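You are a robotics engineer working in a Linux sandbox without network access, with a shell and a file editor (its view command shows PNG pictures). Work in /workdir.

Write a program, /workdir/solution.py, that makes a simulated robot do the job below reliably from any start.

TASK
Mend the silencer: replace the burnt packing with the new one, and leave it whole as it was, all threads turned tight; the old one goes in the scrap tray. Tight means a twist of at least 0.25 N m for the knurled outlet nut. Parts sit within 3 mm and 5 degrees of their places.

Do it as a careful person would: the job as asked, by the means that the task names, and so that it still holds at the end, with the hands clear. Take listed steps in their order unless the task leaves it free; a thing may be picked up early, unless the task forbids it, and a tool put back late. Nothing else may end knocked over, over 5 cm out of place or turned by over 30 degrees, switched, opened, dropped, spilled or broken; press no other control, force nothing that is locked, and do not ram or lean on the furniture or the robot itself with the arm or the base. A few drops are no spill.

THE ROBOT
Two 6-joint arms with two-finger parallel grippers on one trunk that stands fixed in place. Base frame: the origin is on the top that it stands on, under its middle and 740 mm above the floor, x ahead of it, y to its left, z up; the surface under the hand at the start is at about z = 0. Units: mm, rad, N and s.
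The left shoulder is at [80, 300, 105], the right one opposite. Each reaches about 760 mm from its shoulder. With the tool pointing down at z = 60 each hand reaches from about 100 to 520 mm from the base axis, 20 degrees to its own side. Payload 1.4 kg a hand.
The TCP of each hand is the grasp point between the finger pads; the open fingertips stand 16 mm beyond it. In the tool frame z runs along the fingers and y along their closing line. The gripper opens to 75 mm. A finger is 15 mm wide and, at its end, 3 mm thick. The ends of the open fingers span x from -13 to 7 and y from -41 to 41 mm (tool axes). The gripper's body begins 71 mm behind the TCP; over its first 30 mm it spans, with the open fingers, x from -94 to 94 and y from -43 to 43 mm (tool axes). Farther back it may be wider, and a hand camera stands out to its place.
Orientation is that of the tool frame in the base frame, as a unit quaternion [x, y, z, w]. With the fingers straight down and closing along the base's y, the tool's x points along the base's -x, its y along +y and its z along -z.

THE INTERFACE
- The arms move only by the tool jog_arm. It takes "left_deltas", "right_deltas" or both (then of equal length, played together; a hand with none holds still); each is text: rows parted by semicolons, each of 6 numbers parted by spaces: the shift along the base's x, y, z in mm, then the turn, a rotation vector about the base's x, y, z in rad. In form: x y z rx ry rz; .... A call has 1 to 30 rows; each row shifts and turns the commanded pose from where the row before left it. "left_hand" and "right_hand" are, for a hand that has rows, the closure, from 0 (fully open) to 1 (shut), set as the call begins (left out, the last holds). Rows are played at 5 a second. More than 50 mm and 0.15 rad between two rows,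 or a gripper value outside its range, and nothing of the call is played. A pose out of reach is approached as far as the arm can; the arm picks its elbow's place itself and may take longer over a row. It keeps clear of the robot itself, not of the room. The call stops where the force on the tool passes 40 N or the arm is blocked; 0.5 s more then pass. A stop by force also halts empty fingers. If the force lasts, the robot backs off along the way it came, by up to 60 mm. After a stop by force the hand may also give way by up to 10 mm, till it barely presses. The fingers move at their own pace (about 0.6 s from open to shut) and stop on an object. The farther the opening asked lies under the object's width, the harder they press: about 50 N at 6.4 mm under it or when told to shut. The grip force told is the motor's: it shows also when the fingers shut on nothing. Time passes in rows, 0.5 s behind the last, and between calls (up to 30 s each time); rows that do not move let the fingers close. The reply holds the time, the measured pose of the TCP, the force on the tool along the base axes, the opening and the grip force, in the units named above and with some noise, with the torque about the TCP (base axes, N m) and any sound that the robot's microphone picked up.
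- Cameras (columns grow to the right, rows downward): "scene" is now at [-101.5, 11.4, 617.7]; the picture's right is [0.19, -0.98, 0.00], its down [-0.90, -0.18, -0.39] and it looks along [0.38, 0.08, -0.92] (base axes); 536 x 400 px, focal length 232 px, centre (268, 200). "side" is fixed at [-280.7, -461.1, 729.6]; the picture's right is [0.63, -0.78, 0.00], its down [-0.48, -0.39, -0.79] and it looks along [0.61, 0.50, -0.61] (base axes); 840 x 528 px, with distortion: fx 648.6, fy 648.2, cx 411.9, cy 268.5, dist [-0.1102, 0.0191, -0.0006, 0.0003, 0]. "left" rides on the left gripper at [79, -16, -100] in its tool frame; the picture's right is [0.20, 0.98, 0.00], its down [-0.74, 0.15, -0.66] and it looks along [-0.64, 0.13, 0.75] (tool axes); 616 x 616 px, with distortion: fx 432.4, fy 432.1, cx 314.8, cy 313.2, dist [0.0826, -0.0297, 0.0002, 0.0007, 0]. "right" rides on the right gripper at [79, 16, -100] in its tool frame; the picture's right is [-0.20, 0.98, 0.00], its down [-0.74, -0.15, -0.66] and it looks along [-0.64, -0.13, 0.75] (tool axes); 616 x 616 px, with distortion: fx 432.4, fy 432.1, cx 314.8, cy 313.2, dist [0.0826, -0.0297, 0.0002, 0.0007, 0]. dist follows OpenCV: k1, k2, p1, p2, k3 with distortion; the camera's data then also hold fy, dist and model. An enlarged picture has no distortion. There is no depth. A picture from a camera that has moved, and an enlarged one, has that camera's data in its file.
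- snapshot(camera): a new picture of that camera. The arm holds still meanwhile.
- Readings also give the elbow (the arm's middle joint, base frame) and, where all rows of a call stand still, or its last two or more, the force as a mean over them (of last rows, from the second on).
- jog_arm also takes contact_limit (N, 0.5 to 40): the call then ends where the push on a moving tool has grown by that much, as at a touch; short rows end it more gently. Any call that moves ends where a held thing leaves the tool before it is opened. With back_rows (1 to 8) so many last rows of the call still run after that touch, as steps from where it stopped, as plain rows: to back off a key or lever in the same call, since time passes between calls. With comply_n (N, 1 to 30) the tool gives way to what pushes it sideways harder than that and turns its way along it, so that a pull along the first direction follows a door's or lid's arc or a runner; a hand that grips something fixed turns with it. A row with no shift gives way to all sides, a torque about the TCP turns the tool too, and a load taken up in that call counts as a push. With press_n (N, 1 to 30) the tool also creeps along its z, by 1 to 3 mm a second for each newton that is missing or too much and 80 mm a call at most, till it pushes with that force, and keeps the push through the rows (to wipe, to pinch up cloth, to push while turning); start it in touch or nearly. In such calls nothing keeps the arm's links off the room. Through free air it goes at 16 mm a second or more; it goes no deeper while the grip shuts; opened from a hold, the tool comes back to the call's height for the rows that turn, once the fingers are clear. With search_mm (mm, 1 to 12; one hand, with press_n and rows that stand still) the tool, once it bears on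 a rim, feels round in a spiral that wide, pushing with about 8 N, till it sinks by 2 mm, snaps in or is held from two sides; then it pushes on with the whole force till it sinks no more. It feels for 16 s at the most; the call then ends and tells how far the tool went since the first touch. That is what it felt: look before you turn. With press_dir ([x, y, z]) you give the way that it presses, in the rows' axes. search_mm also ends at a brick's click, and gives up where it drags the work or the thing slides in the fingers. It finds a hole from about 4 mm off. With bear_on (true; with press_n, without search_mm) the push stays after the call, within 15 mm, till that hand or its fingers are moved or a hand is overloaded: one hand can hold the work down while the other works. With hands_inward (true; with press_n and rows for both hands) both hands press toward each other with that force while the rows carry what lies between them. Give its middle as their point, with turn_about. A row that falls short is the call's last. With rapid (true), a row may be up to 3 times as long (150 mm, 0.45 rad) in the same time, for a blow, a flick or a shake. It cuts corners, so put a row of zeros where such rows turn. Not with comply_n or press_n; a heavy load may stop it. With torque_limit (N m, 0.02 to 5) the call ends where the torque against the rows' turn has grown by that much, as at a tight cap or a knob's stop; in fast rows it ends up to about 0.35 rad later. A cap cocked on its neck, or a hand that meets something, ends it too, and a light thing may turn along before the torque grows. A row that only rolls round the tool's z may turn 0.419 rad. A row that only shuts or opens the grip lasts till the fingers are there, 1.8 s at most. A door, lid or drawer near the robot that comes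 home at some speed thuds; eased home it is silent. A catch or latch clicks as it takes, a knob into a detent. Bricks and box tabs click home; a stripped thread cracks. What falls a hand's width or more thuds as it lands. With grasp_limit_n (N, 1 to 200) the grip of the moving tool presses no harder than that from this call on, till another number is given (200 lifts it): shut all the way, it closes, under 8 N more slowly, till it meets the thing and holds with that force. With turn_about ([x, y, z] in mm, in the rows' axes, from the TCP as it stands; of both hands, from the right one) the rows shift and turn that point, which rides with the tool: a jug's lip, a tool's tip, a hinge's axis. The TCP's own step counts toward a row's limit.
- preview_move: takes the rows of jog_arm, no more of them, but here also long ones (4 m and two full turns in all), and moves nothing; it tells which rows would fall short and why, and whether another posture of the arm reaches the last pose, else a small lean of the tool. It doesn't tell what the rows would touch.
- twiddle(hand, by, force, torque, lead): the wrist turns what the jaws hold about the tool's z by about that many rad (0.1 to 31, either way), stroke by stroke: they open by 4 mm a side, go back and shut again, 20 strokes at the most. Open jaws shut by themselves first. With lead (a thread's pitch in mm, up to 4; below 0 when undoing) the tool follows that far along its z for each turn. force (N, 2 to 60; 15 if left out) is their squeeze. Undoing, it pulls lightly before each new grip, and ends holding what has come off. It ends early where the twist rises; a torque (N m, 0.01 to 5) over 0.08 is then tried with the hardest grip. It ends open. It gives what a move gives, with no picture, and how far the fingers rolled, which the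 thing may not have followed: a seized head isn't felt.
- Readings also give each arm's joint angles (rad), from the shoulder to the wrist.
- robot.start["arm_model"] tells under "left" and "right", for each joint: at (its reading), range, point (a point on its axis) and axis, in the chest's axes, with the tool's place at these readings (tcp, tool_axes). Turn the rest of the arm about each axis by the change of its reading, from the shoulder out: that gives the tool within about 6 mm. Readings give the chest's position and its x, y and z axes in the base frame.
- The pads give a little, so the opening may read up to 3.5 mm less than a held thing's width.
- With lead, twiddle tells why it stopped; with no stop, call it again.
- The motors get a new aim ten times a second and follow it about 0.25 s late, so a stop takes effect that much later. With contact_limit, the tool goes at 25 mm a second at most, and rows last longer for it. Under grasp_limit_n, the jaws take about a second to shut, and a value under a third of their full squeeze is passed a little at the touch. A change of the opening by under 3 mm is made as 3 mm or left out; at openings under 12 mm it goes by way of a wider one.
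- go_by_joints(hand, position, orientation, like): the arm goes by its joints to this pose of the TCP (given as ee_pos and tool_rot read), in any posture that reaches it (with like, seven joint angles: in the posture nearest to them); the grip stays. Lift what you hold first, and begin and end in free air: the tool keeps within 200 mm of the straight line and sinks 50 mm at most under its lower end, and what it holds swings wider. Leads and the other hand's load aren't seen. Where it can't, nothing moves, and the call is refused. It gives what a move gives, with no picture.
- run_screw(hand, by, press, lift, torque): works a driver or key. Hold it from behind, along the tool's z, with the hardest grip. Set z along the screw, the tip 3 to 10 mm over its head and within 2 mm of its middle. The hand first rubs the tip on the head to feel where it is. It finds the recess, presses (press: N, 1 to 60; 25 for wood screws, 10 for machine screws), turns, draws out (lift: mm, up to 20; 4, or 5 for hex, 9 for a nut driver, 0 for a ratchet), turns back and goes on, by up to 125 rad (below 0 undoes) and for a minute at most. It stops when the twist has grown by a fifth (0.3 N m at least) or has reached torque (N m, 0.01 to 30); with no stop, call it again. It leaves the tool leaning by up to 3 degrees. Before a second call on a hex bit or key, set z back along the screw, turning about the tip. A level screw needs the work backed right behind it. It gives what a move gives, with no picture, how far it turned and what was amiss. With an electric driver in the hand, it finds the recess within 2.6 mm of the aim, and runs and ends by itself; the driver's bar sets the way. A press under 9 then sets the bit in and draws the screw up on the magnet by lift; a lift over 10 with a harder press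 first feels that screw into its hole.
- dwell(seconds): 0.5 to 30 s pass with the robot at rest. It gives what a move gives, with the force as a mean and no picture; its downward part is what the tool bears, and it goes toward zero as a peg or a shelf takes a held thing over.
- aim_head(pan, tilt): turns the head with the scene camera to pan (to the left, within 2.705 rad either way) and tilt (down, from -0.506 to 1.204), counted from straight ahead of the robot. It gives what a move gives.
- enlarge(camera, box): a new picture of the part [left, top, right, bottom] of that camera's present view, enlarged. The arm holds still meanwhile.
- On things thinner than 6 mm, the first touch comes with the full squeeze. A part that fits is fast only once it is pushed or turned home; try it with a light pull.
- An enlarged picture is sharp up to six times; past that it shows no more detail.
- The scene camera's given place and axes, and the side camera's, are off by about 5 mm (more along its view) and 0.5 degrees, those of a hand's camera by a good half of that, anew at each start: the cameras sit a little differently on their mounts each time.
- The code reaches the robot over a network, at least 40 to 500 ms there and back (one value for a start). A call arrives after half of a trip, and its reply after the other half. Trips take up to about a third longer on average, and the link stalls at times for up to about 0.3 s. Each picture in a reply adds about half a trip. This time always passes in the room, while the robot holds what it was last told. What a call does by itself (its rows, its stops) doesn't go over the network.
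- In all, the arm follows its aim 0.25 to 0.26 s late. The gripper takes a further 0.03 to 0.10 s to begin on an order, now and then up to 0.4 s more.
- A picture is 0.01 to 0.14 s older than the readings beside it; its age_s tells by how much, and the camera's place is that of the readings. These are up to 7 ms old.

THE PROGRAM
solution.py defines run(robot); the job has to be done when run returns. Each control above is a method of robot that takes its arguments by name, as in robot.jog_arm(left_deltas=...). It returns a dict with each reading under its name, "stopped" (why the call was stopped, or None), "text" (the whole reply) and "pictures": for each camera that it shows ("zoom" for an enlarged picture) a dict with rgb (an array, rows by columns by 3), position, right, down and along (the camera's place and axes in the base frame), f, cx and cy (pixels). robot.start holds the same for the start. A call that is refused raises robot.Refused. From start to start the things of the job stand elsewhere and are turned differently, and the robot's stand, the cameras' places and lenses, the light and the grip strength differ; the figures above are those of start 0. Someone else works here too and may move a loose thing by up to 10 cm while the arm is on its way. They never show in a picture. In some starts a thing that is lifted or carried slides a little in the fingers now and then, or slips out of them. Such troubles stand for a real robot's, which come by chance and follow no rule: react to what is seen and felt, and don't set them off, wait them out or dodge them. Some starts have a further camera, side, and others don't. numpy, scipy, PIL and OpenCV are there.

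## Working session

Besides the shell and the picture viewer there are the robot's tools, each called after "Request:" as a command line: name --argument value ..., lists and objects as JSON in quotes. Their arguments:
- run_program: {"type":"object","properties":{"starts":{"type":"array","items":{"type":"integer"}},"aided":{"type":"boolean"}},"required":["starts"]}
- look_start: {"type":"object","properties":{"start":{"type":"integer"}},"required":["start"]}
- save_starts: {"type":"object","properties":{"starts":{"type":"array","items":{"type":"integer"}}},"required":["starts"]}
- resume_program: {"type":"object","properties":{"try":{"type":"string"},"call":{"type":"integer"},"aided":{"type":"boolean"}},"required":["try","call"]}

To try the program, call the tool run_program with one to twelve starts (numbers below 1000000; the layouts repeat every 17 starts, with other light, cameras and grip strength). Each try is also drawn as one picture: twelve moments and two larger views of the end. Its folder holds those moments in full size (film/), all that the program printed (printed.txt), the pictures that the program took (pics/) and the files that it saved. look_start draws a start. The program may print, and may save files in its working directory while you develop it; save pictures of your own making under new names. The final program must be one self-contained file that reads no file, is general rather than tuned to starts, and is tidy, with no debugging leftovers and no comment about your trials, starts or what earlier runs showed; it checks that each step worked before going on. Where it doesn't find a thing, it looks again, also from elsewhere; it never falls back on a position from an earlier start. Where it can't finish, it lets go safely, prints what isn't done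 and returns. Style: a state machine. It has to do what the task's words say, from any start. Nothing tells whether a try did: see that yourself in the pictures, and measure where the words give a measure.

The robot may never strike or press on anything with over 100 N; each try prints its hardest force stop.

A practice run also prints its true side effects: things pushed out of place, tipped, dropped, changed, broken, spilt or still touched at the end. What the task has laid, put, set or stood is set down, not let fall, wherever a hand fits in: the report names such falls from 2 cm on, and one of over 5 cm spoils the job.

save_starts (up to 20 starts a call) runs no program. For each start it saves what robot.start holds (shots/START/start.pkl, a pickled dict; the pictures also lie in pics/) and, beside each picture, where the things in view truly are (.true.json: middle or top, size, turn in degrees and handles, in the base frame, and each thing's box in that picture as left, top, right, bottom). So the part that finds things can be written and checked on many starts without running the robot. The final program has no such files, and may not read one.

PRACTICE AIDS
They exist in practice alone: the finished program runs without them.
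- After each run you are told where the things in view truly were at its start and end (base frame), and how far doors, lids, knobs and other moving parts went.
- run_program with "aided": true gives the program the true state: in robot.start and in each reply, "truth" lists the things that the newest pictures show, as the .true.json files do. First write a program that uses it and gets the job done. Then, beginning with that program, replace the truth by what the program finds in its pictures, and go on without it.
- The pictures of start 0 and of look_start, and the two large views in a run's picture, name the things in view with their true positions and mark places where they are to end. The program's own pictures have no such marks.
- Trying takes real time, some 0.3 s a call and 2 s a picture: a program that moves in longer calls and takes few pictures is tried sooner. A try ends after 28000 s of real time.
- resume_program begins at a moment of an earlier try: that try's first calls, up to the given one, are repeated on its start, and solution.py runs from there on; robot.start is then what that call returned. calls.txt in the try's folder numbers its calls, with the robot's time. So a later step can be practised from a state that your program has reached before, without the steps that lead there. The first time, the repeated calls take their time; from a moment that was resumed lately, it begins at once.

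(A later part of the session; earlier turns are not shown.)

View /workdir/view/a.png

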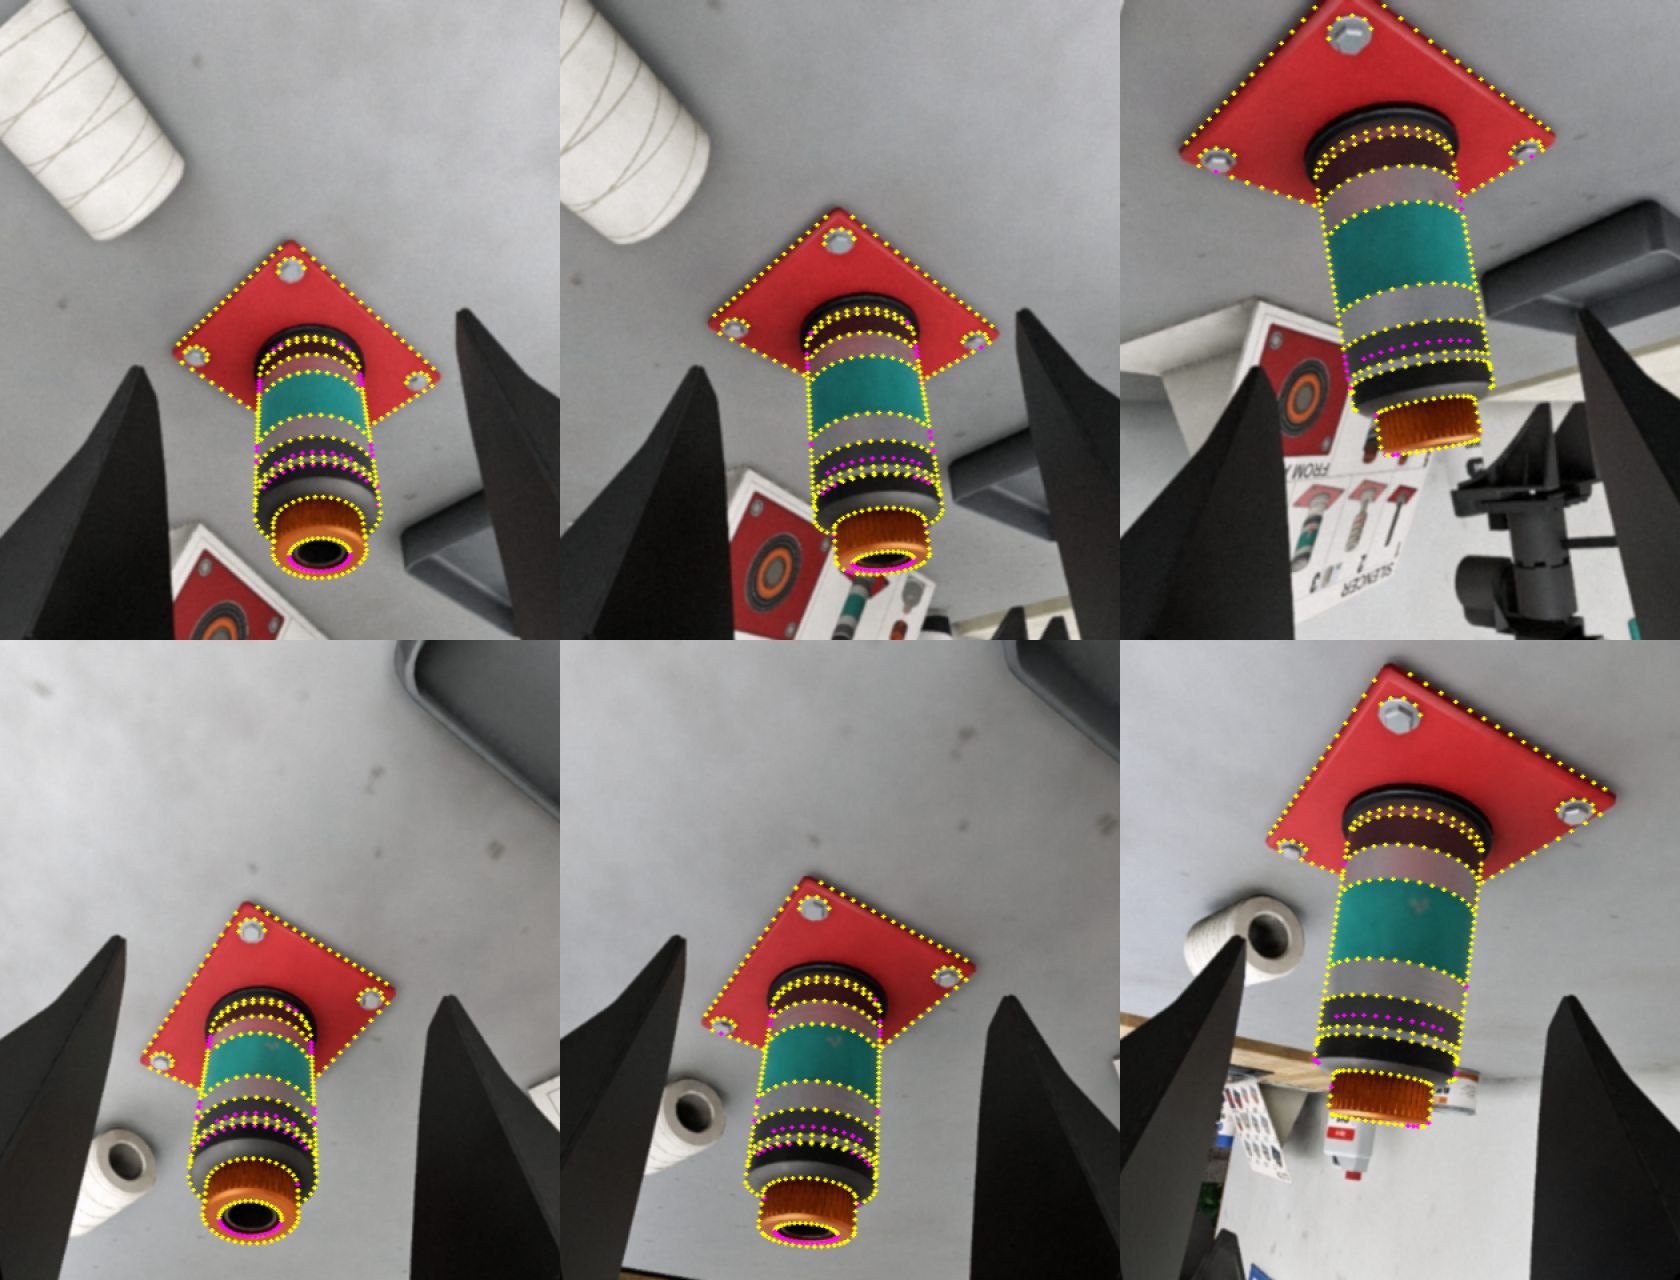

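```bash
cd /workdir && ls -la . src dev && cat src/10_geometry.py
```

```text
.:
total 56
drwxr-xr-x  9 agent agent 4096 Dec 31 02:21 .
drwxr-xr-x 22 root  root  4096 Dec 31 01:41 ..
drwxr-xr-x  2 agent agent 4096 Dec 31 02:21 dev
-rw-r--r--  1 agent agent  748 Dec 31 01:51 mont.py
drwxr-xr-x  2 agent agent 4096 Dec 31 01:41 pics
drwxr-xr-x 12 agent agent 4096 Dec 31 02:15 runs
drwxr-xr-x 19 agent agent 4096 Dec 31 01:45 shots
-rw-r--r--  1 agent agent 8318 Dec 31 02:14 solution.py
drwxr-xr-x  2 agent agent 4096 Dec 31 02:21 src
drwxr-xr-x  3 agent agent 4096 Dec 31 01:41 start0
drwxr-xr-x  2 agent agent 4096 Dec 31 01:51 view

dev:
total 76
drwxr-xr-x 2 agent agent 4096 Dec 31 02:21 .
drwxr-xr-x 9 agent agent 4096 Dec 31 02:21 ..
-rw-r--r-- 1 agent agent 3085 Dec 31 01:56 ba.py
-rw-r--r-- 1 agent agent 2852 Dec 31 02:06 base.py
-rw-r--r-- 1 agent agent 1203 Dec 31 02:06 base2.py
-rw-r--r-- 1 agent agent 1365 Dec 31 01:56 cal.py
-rw-r--r-- 1 agent agent 1155 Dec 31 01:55 cam.py
-rw-r--r-- 1 agent agent  926 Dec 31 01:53 e1.py
-rw-r--r-- 1 agent agent 1246 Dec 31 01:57 e2.py
-rw-r--r-- 1 agent agent 1201 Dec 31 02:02 e3.py
-rw-r--r-- 1 agent agent  940 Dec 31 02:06 e4.py
-rw-r--r-- 1 agent agent 1484 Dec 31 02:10 e5.py
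-rw-r--r-- 1 agent agent 1649 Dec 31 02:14 e6.py
-rw-r--r-- 1 agent agent  665 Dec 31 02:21 env.py
-rw-r--r-- 1 agent agent 1528 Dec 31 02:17 fing.py
-rw-r--r-- 1 agent agent 3506 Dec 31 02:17 fing2.py
-rw-r--r-- 1 agent agent 2961 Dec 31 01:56 fit0.py
-rw-r--r-- 1 agent agent  333 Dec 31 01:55 imp.py
-rw-r--r-- 1 agent agent 1459 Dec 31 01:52 kin.py

src:
total 40
drwxr-xr-x 2 agent agent 4096 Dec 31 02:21 .
drwxr-xr-x 9 agent agent 4096 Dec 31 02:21 ..
-rw-r--r-- 1 agent agent 5728 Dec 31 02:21 10_geometry.py
-rw-r--r-- 1 agent agent 9704 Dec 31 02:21 20_shapes.py
-rw-r--r-- 1 agent agent 8989 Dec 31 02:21 30_vision.py
"""Mend the silencer: swap the burnt packing for the new one and close it up again.

Lengths are mm, angles rad, poses 4 x 4 matrices in the base frame.  Every
thing is found by fitting the edges of its known shape to pictures.  The same
fits, made on the bolted-down fixture, calibrate the arms as the job goes on.
"""
from dataclasses import dataclass, field

import cv2
import numpy as np
from scipy.spatial.transform import Rotation

X, Y, Z = np.eye(3)
DEG = np.pi / 180


class Trouble(Exception):
    """A step did not work; the job looks again and goes on from what it sees."""


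# ------------------------------------------------------------------ geometry

def unit(v):
    return v / (np.linalg.norm(v, axis=-1, keepdims=True) + 1e-12)


def shift(offset):
    offset = np.asarray(offset, float)
    pose = np.broadcast_to(np.eye(4), offset.shape[:-1] + (4, 4)).copy()
    pose[..., :3, 3] = offset
    return pose


def turn(vector):
    vector = np.asarray(vector, float)
    pose = shift(np.zeros_like(vector))
    matrices = Rotation.from_rotvec(vector.reshape(-1, 3)).as_matrix()
    pose[..., :3, :3] = matrices.reshape(vector.shape + (3,))
    return pose


def spin(axis, angle):
    return turn(np.multiply.outer(angle, axis))


def apply(pose, points):
    return points @ np.swapaxes(pose[..., :3, :3], -1, -2) + pose[..., None, :3, 3]


def inverse(pose):
    return np.linalg.inv(pose)


def place(pose):
    return pose[..., :3, 3]


def nudged(pose, step):
    """The pose shifted and turned about its own origin, along the base axes."""
    moved = turn(step[3:]) @ pose
    moved[..., :3, 3] = place(pose) + step[:3]
    return moved


def difference(pose, origin):
    """The step that nudges origin into pose."""
    rotation = Rotation.from_matrix(pose[:3, :3] @ origin[:3, :3].T)
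    return np.r_[place(pose) - place(origin), rotation.as_rotvec()]


def between(start, end, count):
    step = difference(end, start)
    return np.array([nudged(start, step * (k + 1) / count) for k in range(count)])


def spread(shifts, turns):
    """Covariance of a pose from standard deviations in mm and degrees."""
    return np.diag(np.r_[np.ones(3) * shifts, np.ones(3) * turns * DEG] ** 2)


def axis_angle(a, b):
    return float(np.arccos(np.clip(a @ b, -1, 1)))


def tool_pose(point, heading, tilt):
    """Fingers down, then swung up by tilt so that they point towards heading."""
    return shift(point) @ spin(Z, heading) @ spin(Y, np.pi - np.asarray(tilt))


class Chain:
    """Closed-form kinematics of one arm: yaw, three pitches, side swing, roll."""

    def __init__(self, model, chest):
        joints = [0, 1, 3, 4, 5, 6]
        points = np.array(model["point"])[joints] + chest
        axes = np.array(model["axis"])[joints]
        tool_axes = np.array(model["tool_axes"])
        wrist = points[5] + axes[5] * ((points[4] - points[5]) @ axes[5])
        self.foot = points[0] * (X + Y)
        self.shoulder = np.array([np.linalg.norm((points[1] - self.foot)[:2]), 0, points[1, 2]])
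        self.links = np.linalg.norm(np.diff([*points[1:4], wrist], axis=0), axis=1)
        self.reach = tool_axes @ (model["tcp"] + chest - wrist) * (X + Z)
        self.limits = np.array(model["range"])[joints]
        self.limits[0] = np.sort(self.limits[0] * axes[0, 2])
        self.limits[4] -= np.pi / 2

    def frames(self, q):
        """Frames of the six joints and, last, of the tool."""
        offsets = [self.foot, self.shoulder, *np.outer(self.links, Z), 0 * Z]
        frame, frames = np.eye(4), []
        for k, axis in enumerate((Z, Y, Y, Y, X, Z)):
            frame = frame @ shift(offsets[k]) @ spin(axis, q[..., k])
            frames.append(frame)
        return frames + [frame @ shift(self.reach)]

    def pose(self, q):
        return self.frames(q)[-1]

    def joints(self, pose):
        """Joint angles for a tool pose; NaN where it is out of reach."""
        wrist = place(pose @ shift(-self.reach)) - self.foot
        yaw = np.arctan2(wrist[..., 1], wrist[..., 0])
        local = spin(Z, -yaw) @ pose
        pitch = np.pi - np.arctan2(local[..., 0, 2], -local[..., 2, 2])
        swing = -np.arcsin(np.clip(local[..., 1, 2], -1, 1))
        roll = np.arctan2(local[..., 1, 0], local[..., 1, 1])
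        upper, fore, last = self.links
        out = np.hypot(wrist[..., 0], wrist[..., 1]) - self.shoulder[0] - last * np.sin(pitch)
        up = wrist[..., 2] - self.shoulder[2] - last * np.cos(pitch)
        cosine = (out ** 2 + up ** 2 - upper ** 2 - fore ** 2) / (2 * upper * fore)
        elbow = np.arccos(np.where(np.abs(cosine) < 1, cosine, np.nan))
        lean = np.arctan2(out, up) - np.arctan2(fore * np.sin(elbow), upper + fore * np.cos(elbow))
        return np.stack([yaw, lean, elbow, pitch - lean - elbow, swing, roll], -1)

    def margin(self, q):
        room = np.minimum(q - self.limits[:, 0], self.limits[:, 1] - q).min(-1)
        return np.nan_to_num(room, nan=-1.0)

    def gravity(self, q):
        """Rough torque of the arm's weight on each joint, in N m."""
        frames = self.frames(q)
        masses = [(2, 1.2, place(frames[2] @ shift(-Z * self.links[0] / 2))),
                  (3, 1.0, place(frames[3] @ shift(-Z * self.links[1] / 2))),
                  (4, 0.6, place(frames[4])),
                  (6, 0.9, place(frames[6] @ shift([-35, 0, -85])))]
        torque = np.zeros(np.shape(q))
        for k, axis in enumerate((Z, Y, Y, Y, X, Z)):
            for carriers, mass, centre in masses:
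                if k < carriers:
                    moment = np.cross(centre - place(frames[k]), -Z) * mass * 9.81e-3
                    torque[..., k] += (moment * (frames[k][..., :3, :3] @ axis)).sum(-1)
        return torque
```

```bash
cd /workdir && cat src/20_shapes.py src/30_vision.py dev/env.py; cat /tmp/t1.py; nproc; free -g
```

```text
# -------------------------------------------------------------------- shapes

# How the colour changes on crossing an edge into a paint; zero stands for any change.
PAINTS = {"red": (1, -1, 0), "teal": (-1, 1, 0), "orange": (0.9, 0.1, -1),
          "dark": (-0.5, -0.5, -0.5), "pale": (0, 0, 0)}


def edges(points, along, inward, paint):
    """Edge samples as rows of point, tangent, direction into the paint, colour change."""
    columns = np.broadcast_arrays(points, along, inward, np.array(PAINTS[paint], float))
    return np.hstack(columns).reshape(-1, 12)


def line_edges(start, end, inward, paint, count):
    steps = (np.arange(count)[:, None] + 0.5) / count
    return edges(start + (end - start) * steps, unit(end - start), inward, paint)


def box_distance(points, centre, half):
    outside = np.abs(points - centre) - half
    return np.linalg.norm(np.maximum(outside, 0), axis=-1) + np.minimum(outside.max(-1), 0)


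class Lathe:
    """A turned part: (radius, height, paint of the next face) from bottom to top."""

    def __init__(self, *profile):
        self.profile = profile
        self.corners = np.array([corner[:2] for corner in profile], float)
        self.paints = [corner[2] for corner in profile]
        self.faces = np.diff(self.corners, axis=0)
        self.normals = unit(self.faces[:, ::-1] * [1, -1])
        self.radius = self.corners[:, 0].max()
        self.bottom, self.top = self.corners[0, 1], self.corners[-1, 1]

    def distance(self, points):
        radial, height = np.hypot(points[..., 0], points[..., 1]), points[..., 2]
        best = np.full(radial.shape, np.inf)
        for (r0, z0), (r1, z1) in zip(self.corners, self.corners[1:]):
            if z1 - z0 > 0.01:
                radius = np.interp(height, (z0, z1), (r0, r1))
                beyond = np.maximum(z0 - height, height - z1)
                inside = np.maximum(radial - radius, np.maximum(self.bottom - height, height - self.top))
                outside = np.hypot(np.maximum(radial - radius, 0), np.maximum(beyond, 0))
                best = np.minimum(best, np.where(outside > 0, outside, inside))
        return best

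    def points(self):
        around = apply(spin(Z, np.arange(12) * np.pi / 6), X[None])[:, 0]
        heights = np.linspace(self.bottom, self.top, int((self.top - self.bottom) / 18) + 2)
        return np.vstack([around * self.radius + Z * height for height in heights])

    def edges(self, eye):
        return np.vstack([*self.rings(eye), *self.flanks(eye)])

    def rings(self, eye):
        angles = np.arange(36) * np.pi / 18
        out = np.c_[np.cos(angles), np.sin(angles), 0 * angles]
        along = np.cross(Z, out)
        for k in range(1, len(self.faces)):
            points = out * self.corners[k, 0] + Z * self.corners[k, 1]
            sight = unit(eye - points)
            normals = [out * n[0] + Z * n[1] for n in self.normals[k - 1:k + 1]]
            facing = [(normal * sight).sum(1) for normal in normals]
            paints = self.paints[k - 1:k + 1]
            if self.faces[k - 1] @ self.normals[k] > 0.01:
                for seen in (0, 1):
                    rim = (facing[seen] > 0) & (facing[1 - seen] <= 0)
                    yield edges(points, along, -normals[0] - normals[1], paints[seen])[rim]
            if paints[0] != paints[1]:
                side = int(list(PAINTS).index(paints[1]) < list(PAINTS).index(paints[0]))
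                face = unit(self.faces[k - 1 + side]) * (2 * side - 1)
                crease = np.minimum(*facing) > 0.25
                yield edges(points, along, out * face[0] + Z * face[1], paints[side])[crease]

    def flanks(self, eye):
        bearing, away = np.arctan2(eye[1], eye[0]), np.hypot(eye[0], eye[1])
        for k, (corner, face, normal) in enumerate(zip(self.corners, self.faces, self.normals)):
            if face[1] < 5:
                continue
            cosine = (corner[0] + normal[1] / normal[0] * (corner[1] - eye[2])) / max(away, 1e-6)
            if abs(cosine) < 1:
                for angle in bearing + np.arccos(cosine) * np.array([1, -1]):
                    out = np.array([np.cos(angle), np.sin(angle), 0])
                    start, end = (out * r + Z * z for r, z in self.corners[k:k + 2])
                    yield line_edges(start, end, -out, self.paints[k], int(face[1] / 3))


def slab_edges(eye, half, bottom, top, corner, paint):
    """Outline of a flat rectangular thing seen from above, short of its corners."""
    for out in (X, -X, Y, -Y):
        along = np.cross(Z, out)
        middle = out * (np.abs(out[:2]) @ half)
        near = (eye - middle) @ out > 0
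        middle = middle + Z * (bottom if near else top)
        arm = along * (np.abs(along[:2]) @ half - corner)
        yield line_edges(middle - arm, middle + arm, -out + (Z if near else -Z), paint, 16)


class Fixture:
    """The red plate with its bolts, the boss and the threaded core tube."""

    HALF = np.array([49.7, 64.7])
    BOLT = np.array([38.9, 53.9, 6.5])
    CORE_TOP = 131.0
    BOSS = Lathe((0, 5, "pale"), (33, 5, "pale"), (33, 8, "pale"), (29, 8, "pale"), (29, 14, "pale"),
                 (26.5, 14, "pale"), (26.5, 24, "pale"), (0, 24, "pale"))
    CORE = Lathe((0, 24, "pale"), (12, 24, "pale"), (12, 129.5, "pale"), (10.7, CORE_TOP, "pale"),
                 (0, CORE_TOP, "pale"))

    def distance(self, points):
        plate = box_distance(points, 2.5 * Z, np.r_[self.HALF, 2.5])
        bolts = box_distance(np.abs(points), self.BOLT, np.array([5, 5, 4]))
        return np.minimum.reduce([plate, bolts, self.BOSS.distance(points), self.CORE.distance(points)])

    def edges(self, eye):
        found = [*slab_edges(eye, self.HALF, 2.2, 4.8, 5, "red"), *self.CORE.flanks(eye)]
        angles = np.arange(10) * np.pi / 5
        out = np.c_[np.cos(angles), np.sin(angles), 0 * angles]
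        for signs in ([1, 1, 1], [1, -1, 1], [-1, 1, 1], [-1, -1, 1]):
            points = self.BOLT * signs + out * 6.7
            front = (unit(eye - points) * out).sum(1) > -0.2
            found.append(edges(points, np.cross(Z, out), out, "red")[front])
        return np.vstack(found)


class Tray:
    HALF = np.array([65.0, 85.0])
    FLOOR, RIM = 4.0, 35.0

    def distance(self, points):
        solid = box_distance(points, Z * self.RIM / 2, np.r_[self.HALF, self.RIM / 2])
        hollow = box_distance(points, Z * (self.FLOOR + 500), np.r_[self.HALF - 4, 500])
        return np.maximum(solid, -hollow)

    def edges(self, eye):
        return np.vstack(list(slab_edges(eye, self.HALF - 0.5, 2, self.RIM - 0.5, 16, "dark")))


@dataclass
class Gripper:
    """Fingers, body and camera of a hand, in its tool frame."""

    opening: float
    camera: np.ndarray = None

    # Corners of a finger's pad along its far edge, and of its back along the near edge.
    FAR = np.array([[6.1, 0, 16], [-4.6, 0, 16], [-15.6, 0, 4], [-25.2, 0, -10], [-33.1, 0, -22], [-40.9, 0, -33]])
    NEAR = np.array([[6.1, 2.8, 16], [7.3, 4.4, 2], [6.8, 6.8, -10], [8.5, 10.8, -25], [8.3, 17.5, -40]])
    BODY = np.array([-40.0, 0, -88]), np.array([54.0, 94, 17])

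    def finger(self, depth):
        """Far edge and thickness of a finger at this depth along the tool."""
        far = np.interp(depth, [-71, *self.FAR[:0:-1, 2]], [-75, *self.FAR[:0:-1, 0]])
        return far, np.interp(depth, [-55, *self.NEAR[::-1, 2]], [25, *self.NEAR[::-1, 1]])

    def distance(self, points):
        x, y, z = points[..., 0], np.abs(points[..., 1]) - self.opening / 2, points[..., 2]
        far, thick = self.finger(z)
        fingers = np.maximum.reduce([x - 8, far - x, -y, y - thick, z - 16, -71 - z])
        return np.minimum(fingers, box_distance(points, *self.BODY))

    def edges(self, _eye):
        lines = [(a, b, (1, 1, -1)) for a, b in zip(self.FAR, self.FAR[1:])]
        lines += [(a, b, (-0.3, -1, 0)) for a, b in zip(self.NEAR, self.NEAR[1:])]
        pad = Y * self.opening / 2
        return np.vstack([line_edges((a + pad) * flip, (b + pad) * flip, inward * flip, "dark", 5)
                          for a, b, inward in lines for flip in (X + Y + Z, X - Y + Z)])

    def finger_points(self):
        points = []
        for depth in (16, 6, -5, -17, -30, -44, -58):
            far, thick = self.finger(depth)
            for x in np.linspace(far, 7, int((7 - far) / 16) + 2):
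                points += [(x, side * (self.opening / 2 + y), depth) for side in (1, -1) for y in (0, thick)]
        return np.array(points)

    def body_points(self):
        centre, half = self.BODY
        grid = np.stack(np.meshgrid(np.linspace(-1, 1, 6), np.linspace(-1, 1, 9), [-1, 1]), -1).reshape(-1, 3)
        ball = unit(np.stack(np.meshgrid(*[[-1, 0, 1]] * 3), -1).reshape(-1, 3).astype(float))
        return np.vstack([centre + half * grid, self.camera + 28 * ball])


def banded_can():
    heights = (-45, -42, -29.9, -15.8, 15.8, 29.9, 42, 45)
    paints = ("pale", "dark", "pale", "teal", "pale", "dark", "pale", "pale")
    return Lathe((0, -45, "dark"), (27, -45, "pale"), *[(29.05, z, p) for z, p in zip(heights, paints)],
                 (27, 45, "dark"), (0, 45, "dark"))


def packing(paint):
    return Lathe((0, -35, "dark"), (14.5, -35, paint), (22.7, -35, paint), (25.5, -32, paint),
                 (25.5, 32, paint), (22.7, 35, paint), (14.5, 35, "dark"), (0, 35, "dark"))


NUT = Lathe((0, -8.3, "dark"), (13.3, -8.3, "orange"), (19.8, -8.3, "orange"), (20.4, -7.7, "orange"),
            (20.4, 6.8, "orange"), (19, 8.3, "orange"), (13.3, 8.3, "dark"), (0, 8.3, "dark"))
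CAP = Lathe((0, -10, "dark"), (26.5, -10, "dark"), (26.5, -2, "dark"), (28.9, -2, "dark"),
            (28.9, 6, "dark"), (17, 10, "dark"), (0, 10, "dark"))


# -------------------------------------------------------------------- vision

class View:
    """A picture, white-balanced, with the camera that took it."""

    def __init__(self, picture):
        self.pose = shift(picture["position"])
        axes = np.array([picture["right"], picture["down"], picture["along"]], float).T
        self.pose[:3, :3] = Rotation.from_matrix(axes).as_matrix()
        self.focal = np.array([picture["f"], picture.get("fy", picture["f"])], float)
        self.centre = np.array([picture["cx"], picture["cy"]], float)
        self.lens = np.array(picture.get("dist", np.zeros(5)), float)
        rgb = np.asarray(picture["rgb"], np.float32)
        self.size = np.array(rgb.shape[1::-1])
        pixels = rgb[::4, ::4].reshape(-1, 3)
        grey = pixels[(np.ptp(pixels, axis=1) < 0.25 * pixels.max(1)) & (pixels.min(1) > 50)]
        cast = np.median(grey / grey.mean(1, keepdims=True), axis=0) if len(grey) > 50 else 1
        self.rgb = cv2.GaussianBlur(rgb / cast, (0, 0), 0.7)

    @property
    def eye(self):
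        return place(self.pose)

    def project(self, points):
        local = (points - self.eye) @ self.pose[:3, :3]
        flat = local[..., :2] / np.maximum(local[..., 2:], 1e-3)
        k1, k2, p1, p2, k3 = self.lens
        x, y = flat[..., 0], flat[..., 1]
        r2 = np.minimum(x * x + y * y, 1.5)
        gain = 1 + r2 * (k1 + r2 * (k2 + r2 * k3))
        bent = [x * gain + 2 * p1 * x * y + p2 * (r2 + 2 * x * x),
                y * gain + 2 * p2 * x * y + p1 * (r2 + 2 * y * y)]
        return np.stack(bent, -1) * self.focal + self.centre

    def shows(self, pixels, border=3):
        return ((pixels > border) & (pixels < self.size - 1 - border)).all(-1)

    def scale(self, point):
        """Pixels per mm at this point."""
        return self.focal[0] / max((point - self.eye) @ self.pose[:3, 2], 40)

    def colours(self, pixels, image=None):
        flat = np.clip(pixels, -50, 3000).reshape(len(pixels), -1, 2).astype(np.float32)
        image = self.rgb if image is None else image
        found = cv2.remap(image, flat, None, cv2.INTER_LINEAR, borderMode=cv2.BORDER_REPLICATE)
        return found.reshape(pixels.shape[:-1] + image.shape[2:])


def clearance(points, solids):
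    """Distance from each point to the nearest of the (shape, pose) pairs."""
    nearest = np.full(points.shape[:-1], np.inf)
    for shape, pose in solids:
        nearest = np.minimum(nearest, shape.distance(apply(inverse(pose), points)))
    return nearest


class Outline:
    """The edges of a rigid group of shapes that a view should show."""

    def __init__(self, view, group, pose, screens=(), self_hiding=True):
        own = [(shape, pose @ offset) for shape, offset in group]
        rows = []
        for shape, at in own:
            samples = shape.edges(apply(inverse(at), view.eye[None])[0]).reshape(-1, 4, 3)
            samples[:, :3] = samples[:, :3] @ at[:3, :3].T
            samples[:, 0] += place(at)
            rows.append(samples)
        samples = np.vstack(rows)
        samples = samples[view.shows(view.project(samples[:, 0]))]
        points = samples[:, 0]
        way = view.eye - points
        steps = np.r_[np.linspace(3, 130, 36), np.linspace(-40, -150, 24)][:, None, None]
        probes = np.where(steps > 0, points, view.eye) + unit(way) * steps
        hidden = (clearance(probes, screens) < 0.5) | (clearance(probes, own if self_hiding else ()) < -1)
        hidden &= np.abs(steps[..., 0]) < np.linalg.norm(way, axis=1) - 1
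        self.view, self.pose = view, pose
        self.points, self.along, self.inward, self.hue = samples[~hidden.any(0)].swapaxes(0, 1)
        self.pixels = view.project(self.points)
        self.tangent = unit(view.project(self.points + 0.1 * self.along) - self.pixels)
        normal = self.tangent[:, ::-1] * [1, -1]
        side = ((view.project(self.points + 0.1 * self.inward) - self.pixels) * normal).sum(1)
        self.normal = normal * np.where(side < 0, -1, 1)[:, None]

    def contrast(self, inner, outer):
        """How strongly these colour pairs change in the way that each edge should."""
        change = (inner - outer) / (60 + (inner + outer).mean(-1, keepdims=True) / 2)
        wanted = (change * self.hue[:, None]).sum(-1)
        return np.where(self.hue.any(1)[:, None], wanted, 0.8 * np.linalg.norm(change, axis=-1))

    def best_shifts(self, reach, count):
        """Shifts across the picture, in mm, under which the edges find most support."""
        scale = self.view.scale(place(self.pose))
        stride = max(2.0, reach * scale / 24)
        line = np.arange(-reach * scale, reach * scale + 1, stride)
        grid = np.stack(np.meshgrid(line, line), -1).reshape(-1, 2)
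        soft = cv2.GaussianBlur(self.view.rgb, (0, 0), 0.5 * stride)
        across = self.normal[:, None] * stride
        at = self.pixels[:, None] + grid
        contrast = self.contrast(self.view.colours(at + across, soft), self.view.colours(at - across, soft))
        support = np.tanh(np.maximum(contrast, 0) / 0.25).mean(0)
        for _ in range(count):
            best = grid[support.argmax()]
            support[np.linalg.norm(grid - best, axis=1) < 3 * stride] = -1
            yield self.view.pose[:3, :2] @ best / scale

    def match(self, reach):
        """Offset in pixels of the likeliest edge along each normal, and whether there is one."""
        line = np.arange(-reach - 2, reach + 2.1, 0.5)
        at = self.pixels[:, None] + self.normal[:, None] * line[:, None]
        colours = sum(self.view.colours(at + self.tangent[:, None] * s) for s in (-1.5, 0, 1.5)) / 3
        contrast, line = self.contrast(colours[:, 4:], colours[:, :-4]), line[2:-2]
        before, peak, after = contrast[:, :-2], contrast[:, 1:-1], contrast[:, 2:]
        strength = np.where((peak >= before) & (peak > after), np.maximum(peak, 0), 0)
        best = (np.sqrt(strength) * np.exp(-(line[1:-1] / reach) ** 2)).argmax(1)
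        before, peak, after, strength = (a[np.arange(len(best)), best] for a in (before, peak, after, strength))
        fine = 0.25 * (before - after) / np.minimum(before - 2 * peak + after, -1e-6)
        return line[best + 1] + np.clip(fine, -0.5, 0.5), strength > 0.045

    def slopes(self):
        """How far each edge moves along its normal for each component of a nudge."""
        lever = self.points - place(self.pose)
        motions = [np.broadcast_to(axis, lever.shape) for axis in np.eye(3)]
        motions += [np.cross(axis, lever) for axis in np.eye(3)]
        moved = self.view.project(self.points + 1e-3 * np.array(motions))
        return ((moved - self.pixels) * self.normal).sum(-1).T / 1e-3


@dataclass
class Fit:
    pose: np.ndarray
    covariance: np.ndarray
    score: float = 0.0  # the share of the expected edges that is there
    count: int = 0


def refine(view, group, start, prior, covariance, screens, reaches):
    """Gauss-Newton on the edges, from start, with a Gaussian belief about the pose."""
    pose, belief = start, np.linalg.inv(covariance)
    fit = Fit(start, covariance)
    for reach in reaches:
        outline = Outline(view, group, pose, screens, not isinstance(group[0][0], Gripper))
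        if len(outline.points) < 12:
            return Fit(start, covariance)
        offsets, found = outline.match(reach)
        slopes, error, step = outline.slopes(), difference(pose, prior), np.zeros(6)
        for width in (0.5 * reach, 0.3 * reach, 0.2 * reach, 0.2 * reach):
            misses = offsets - slopes @ step
            weights = found / (1 + (misses / width) ** 2) ** 1.5 / (0.5 * reach) ** 2
            information = (slopes.T * weights) @ slopes + belief
            step = np.linalg.solve(information, (slopes.T * weights) @ offsets - belief @ error)
        pose = nudged(pose, step)
        tolerance = max(1.0, 0.45 * view.scale(place(pose)))
        score = np.mean(found & (np.abs(offsets - slopes @ step) < tolerance))
        fit = Fit(pose, np.linalg.inv(information), float(score), len(found))
    return fit


def fit_pose(view, group, guesses, covariance, screens=(), reach=0.0):
    """The best fit of a group of shapes that lies within reach of one of the guesses."""
    rough = []
    for guess in guesses:
        outline = Outline(view, group, guess, screens, not isinstance(group[0][0], Gripper))
        if len(outline.points) < 12:
            continue
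        shifts = [0 * Z, *outline.best_shifts(reach, 1 if len(guesses) > 2 else 3)] if reach else [0 * Z]
        for offset in shifts[len(guesses) > 2 and bool(reach):]:
            start = shift(offset) @ guess
            rough.append((refine(view, group, start, guess, covariance, screens, (12, 8, 5, 3)), guess))
    rough.sort(key=lambda pair: -pair[0].score)
    fine = [refine(view, group, fit.pose, guess, covariance, screens, (6, 4, 3, 2.5, 2.5))
            for fit, guess in rough[:3]]
    return max(fine, key=lambda fit: fit.score, default=Fit(guesses[0], covariance))


import sys,json,pickle,glob,time
for _f in sorted(glob.glob('/workdir/src/*.py')): exec(compile(open(_f).read(),_f,'exec'))
sys.path.insert(0,'/workdir'); from mont import mont
np.set_printoptions(precision=2,suppress=True,linewidth=170)
def draw(view,group,pose,screens=(),im=None,col=(0,255,255)):
    im=np.clip(view.rgb[:,:,::-1],0,255).astype(np.uint8).copy() if im is None else im
    o=Outline(view,group,pose,screens,not isinstance(group[0][0],Gripper))
    if len(o.points):
        off,ok=o.match(3)
        for u,g in zip(o.pixels,ok&(abs(off)<1.5)): cv2.circle(im,(int(u[0]*16),int(u[1]*16)),18,col if g else (255,0,255),-1,cv2.LINE_AA,4)
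    return im
exec(open('/workdir/dev/env.py').read())
L,st=pickle.load(open('runs/003_start2/log.pkl','rb'))
for side in ('right','left'):
    ch=Chain(st['arm_model'][side],np.array([0,0,105.]));print(ch.foot,ch.shoulder,ch.links,ch.reach,ch.limits.ravel())
r=L[15][3];T=shift(r['left_ee_pos']);T[:3,:3]=Rotation.from_quat(r['left_tool_rot']).as_matrix();q=ch.joints(T);print(q,r['left_joint angles'],abs(ch.pose(q)-T).max(),ch.gravity(q))
G=[(Fixture(),np.eye(4)),(banded_can(),shift(59*Z)),(CAP,shift(106*Z)),(NUT,shift(124.4*Z))]
ims=[]
for l in L[::4]:
    v=View(l[2]);t=time.time();r=l[3];T=shift(r[l[1]+'_ee_pos']);T[:3,:3]=Rotation.from_quat(r[l[1]+'_tool_rot']).as_matrix()
    S=[(Gripper(75),T)]
    f=fit_pose(v,G,[shift([290,-50,0])],spread(20,4),S,50);print(place(f.pose),f.score,f.count,np.sqrt(np.diag(f.covariance))*[1,1,1,57,57,57],time.time()-t)
    ims.append(draw(v,G,f.pose,S)[:480,100:520])
mont(ims,'view/a.png',3,560)
2
               total        used        free      shared  buff/cache   available
Mem:               3           0           3           0           0           3
Swap:              0           0           0
```

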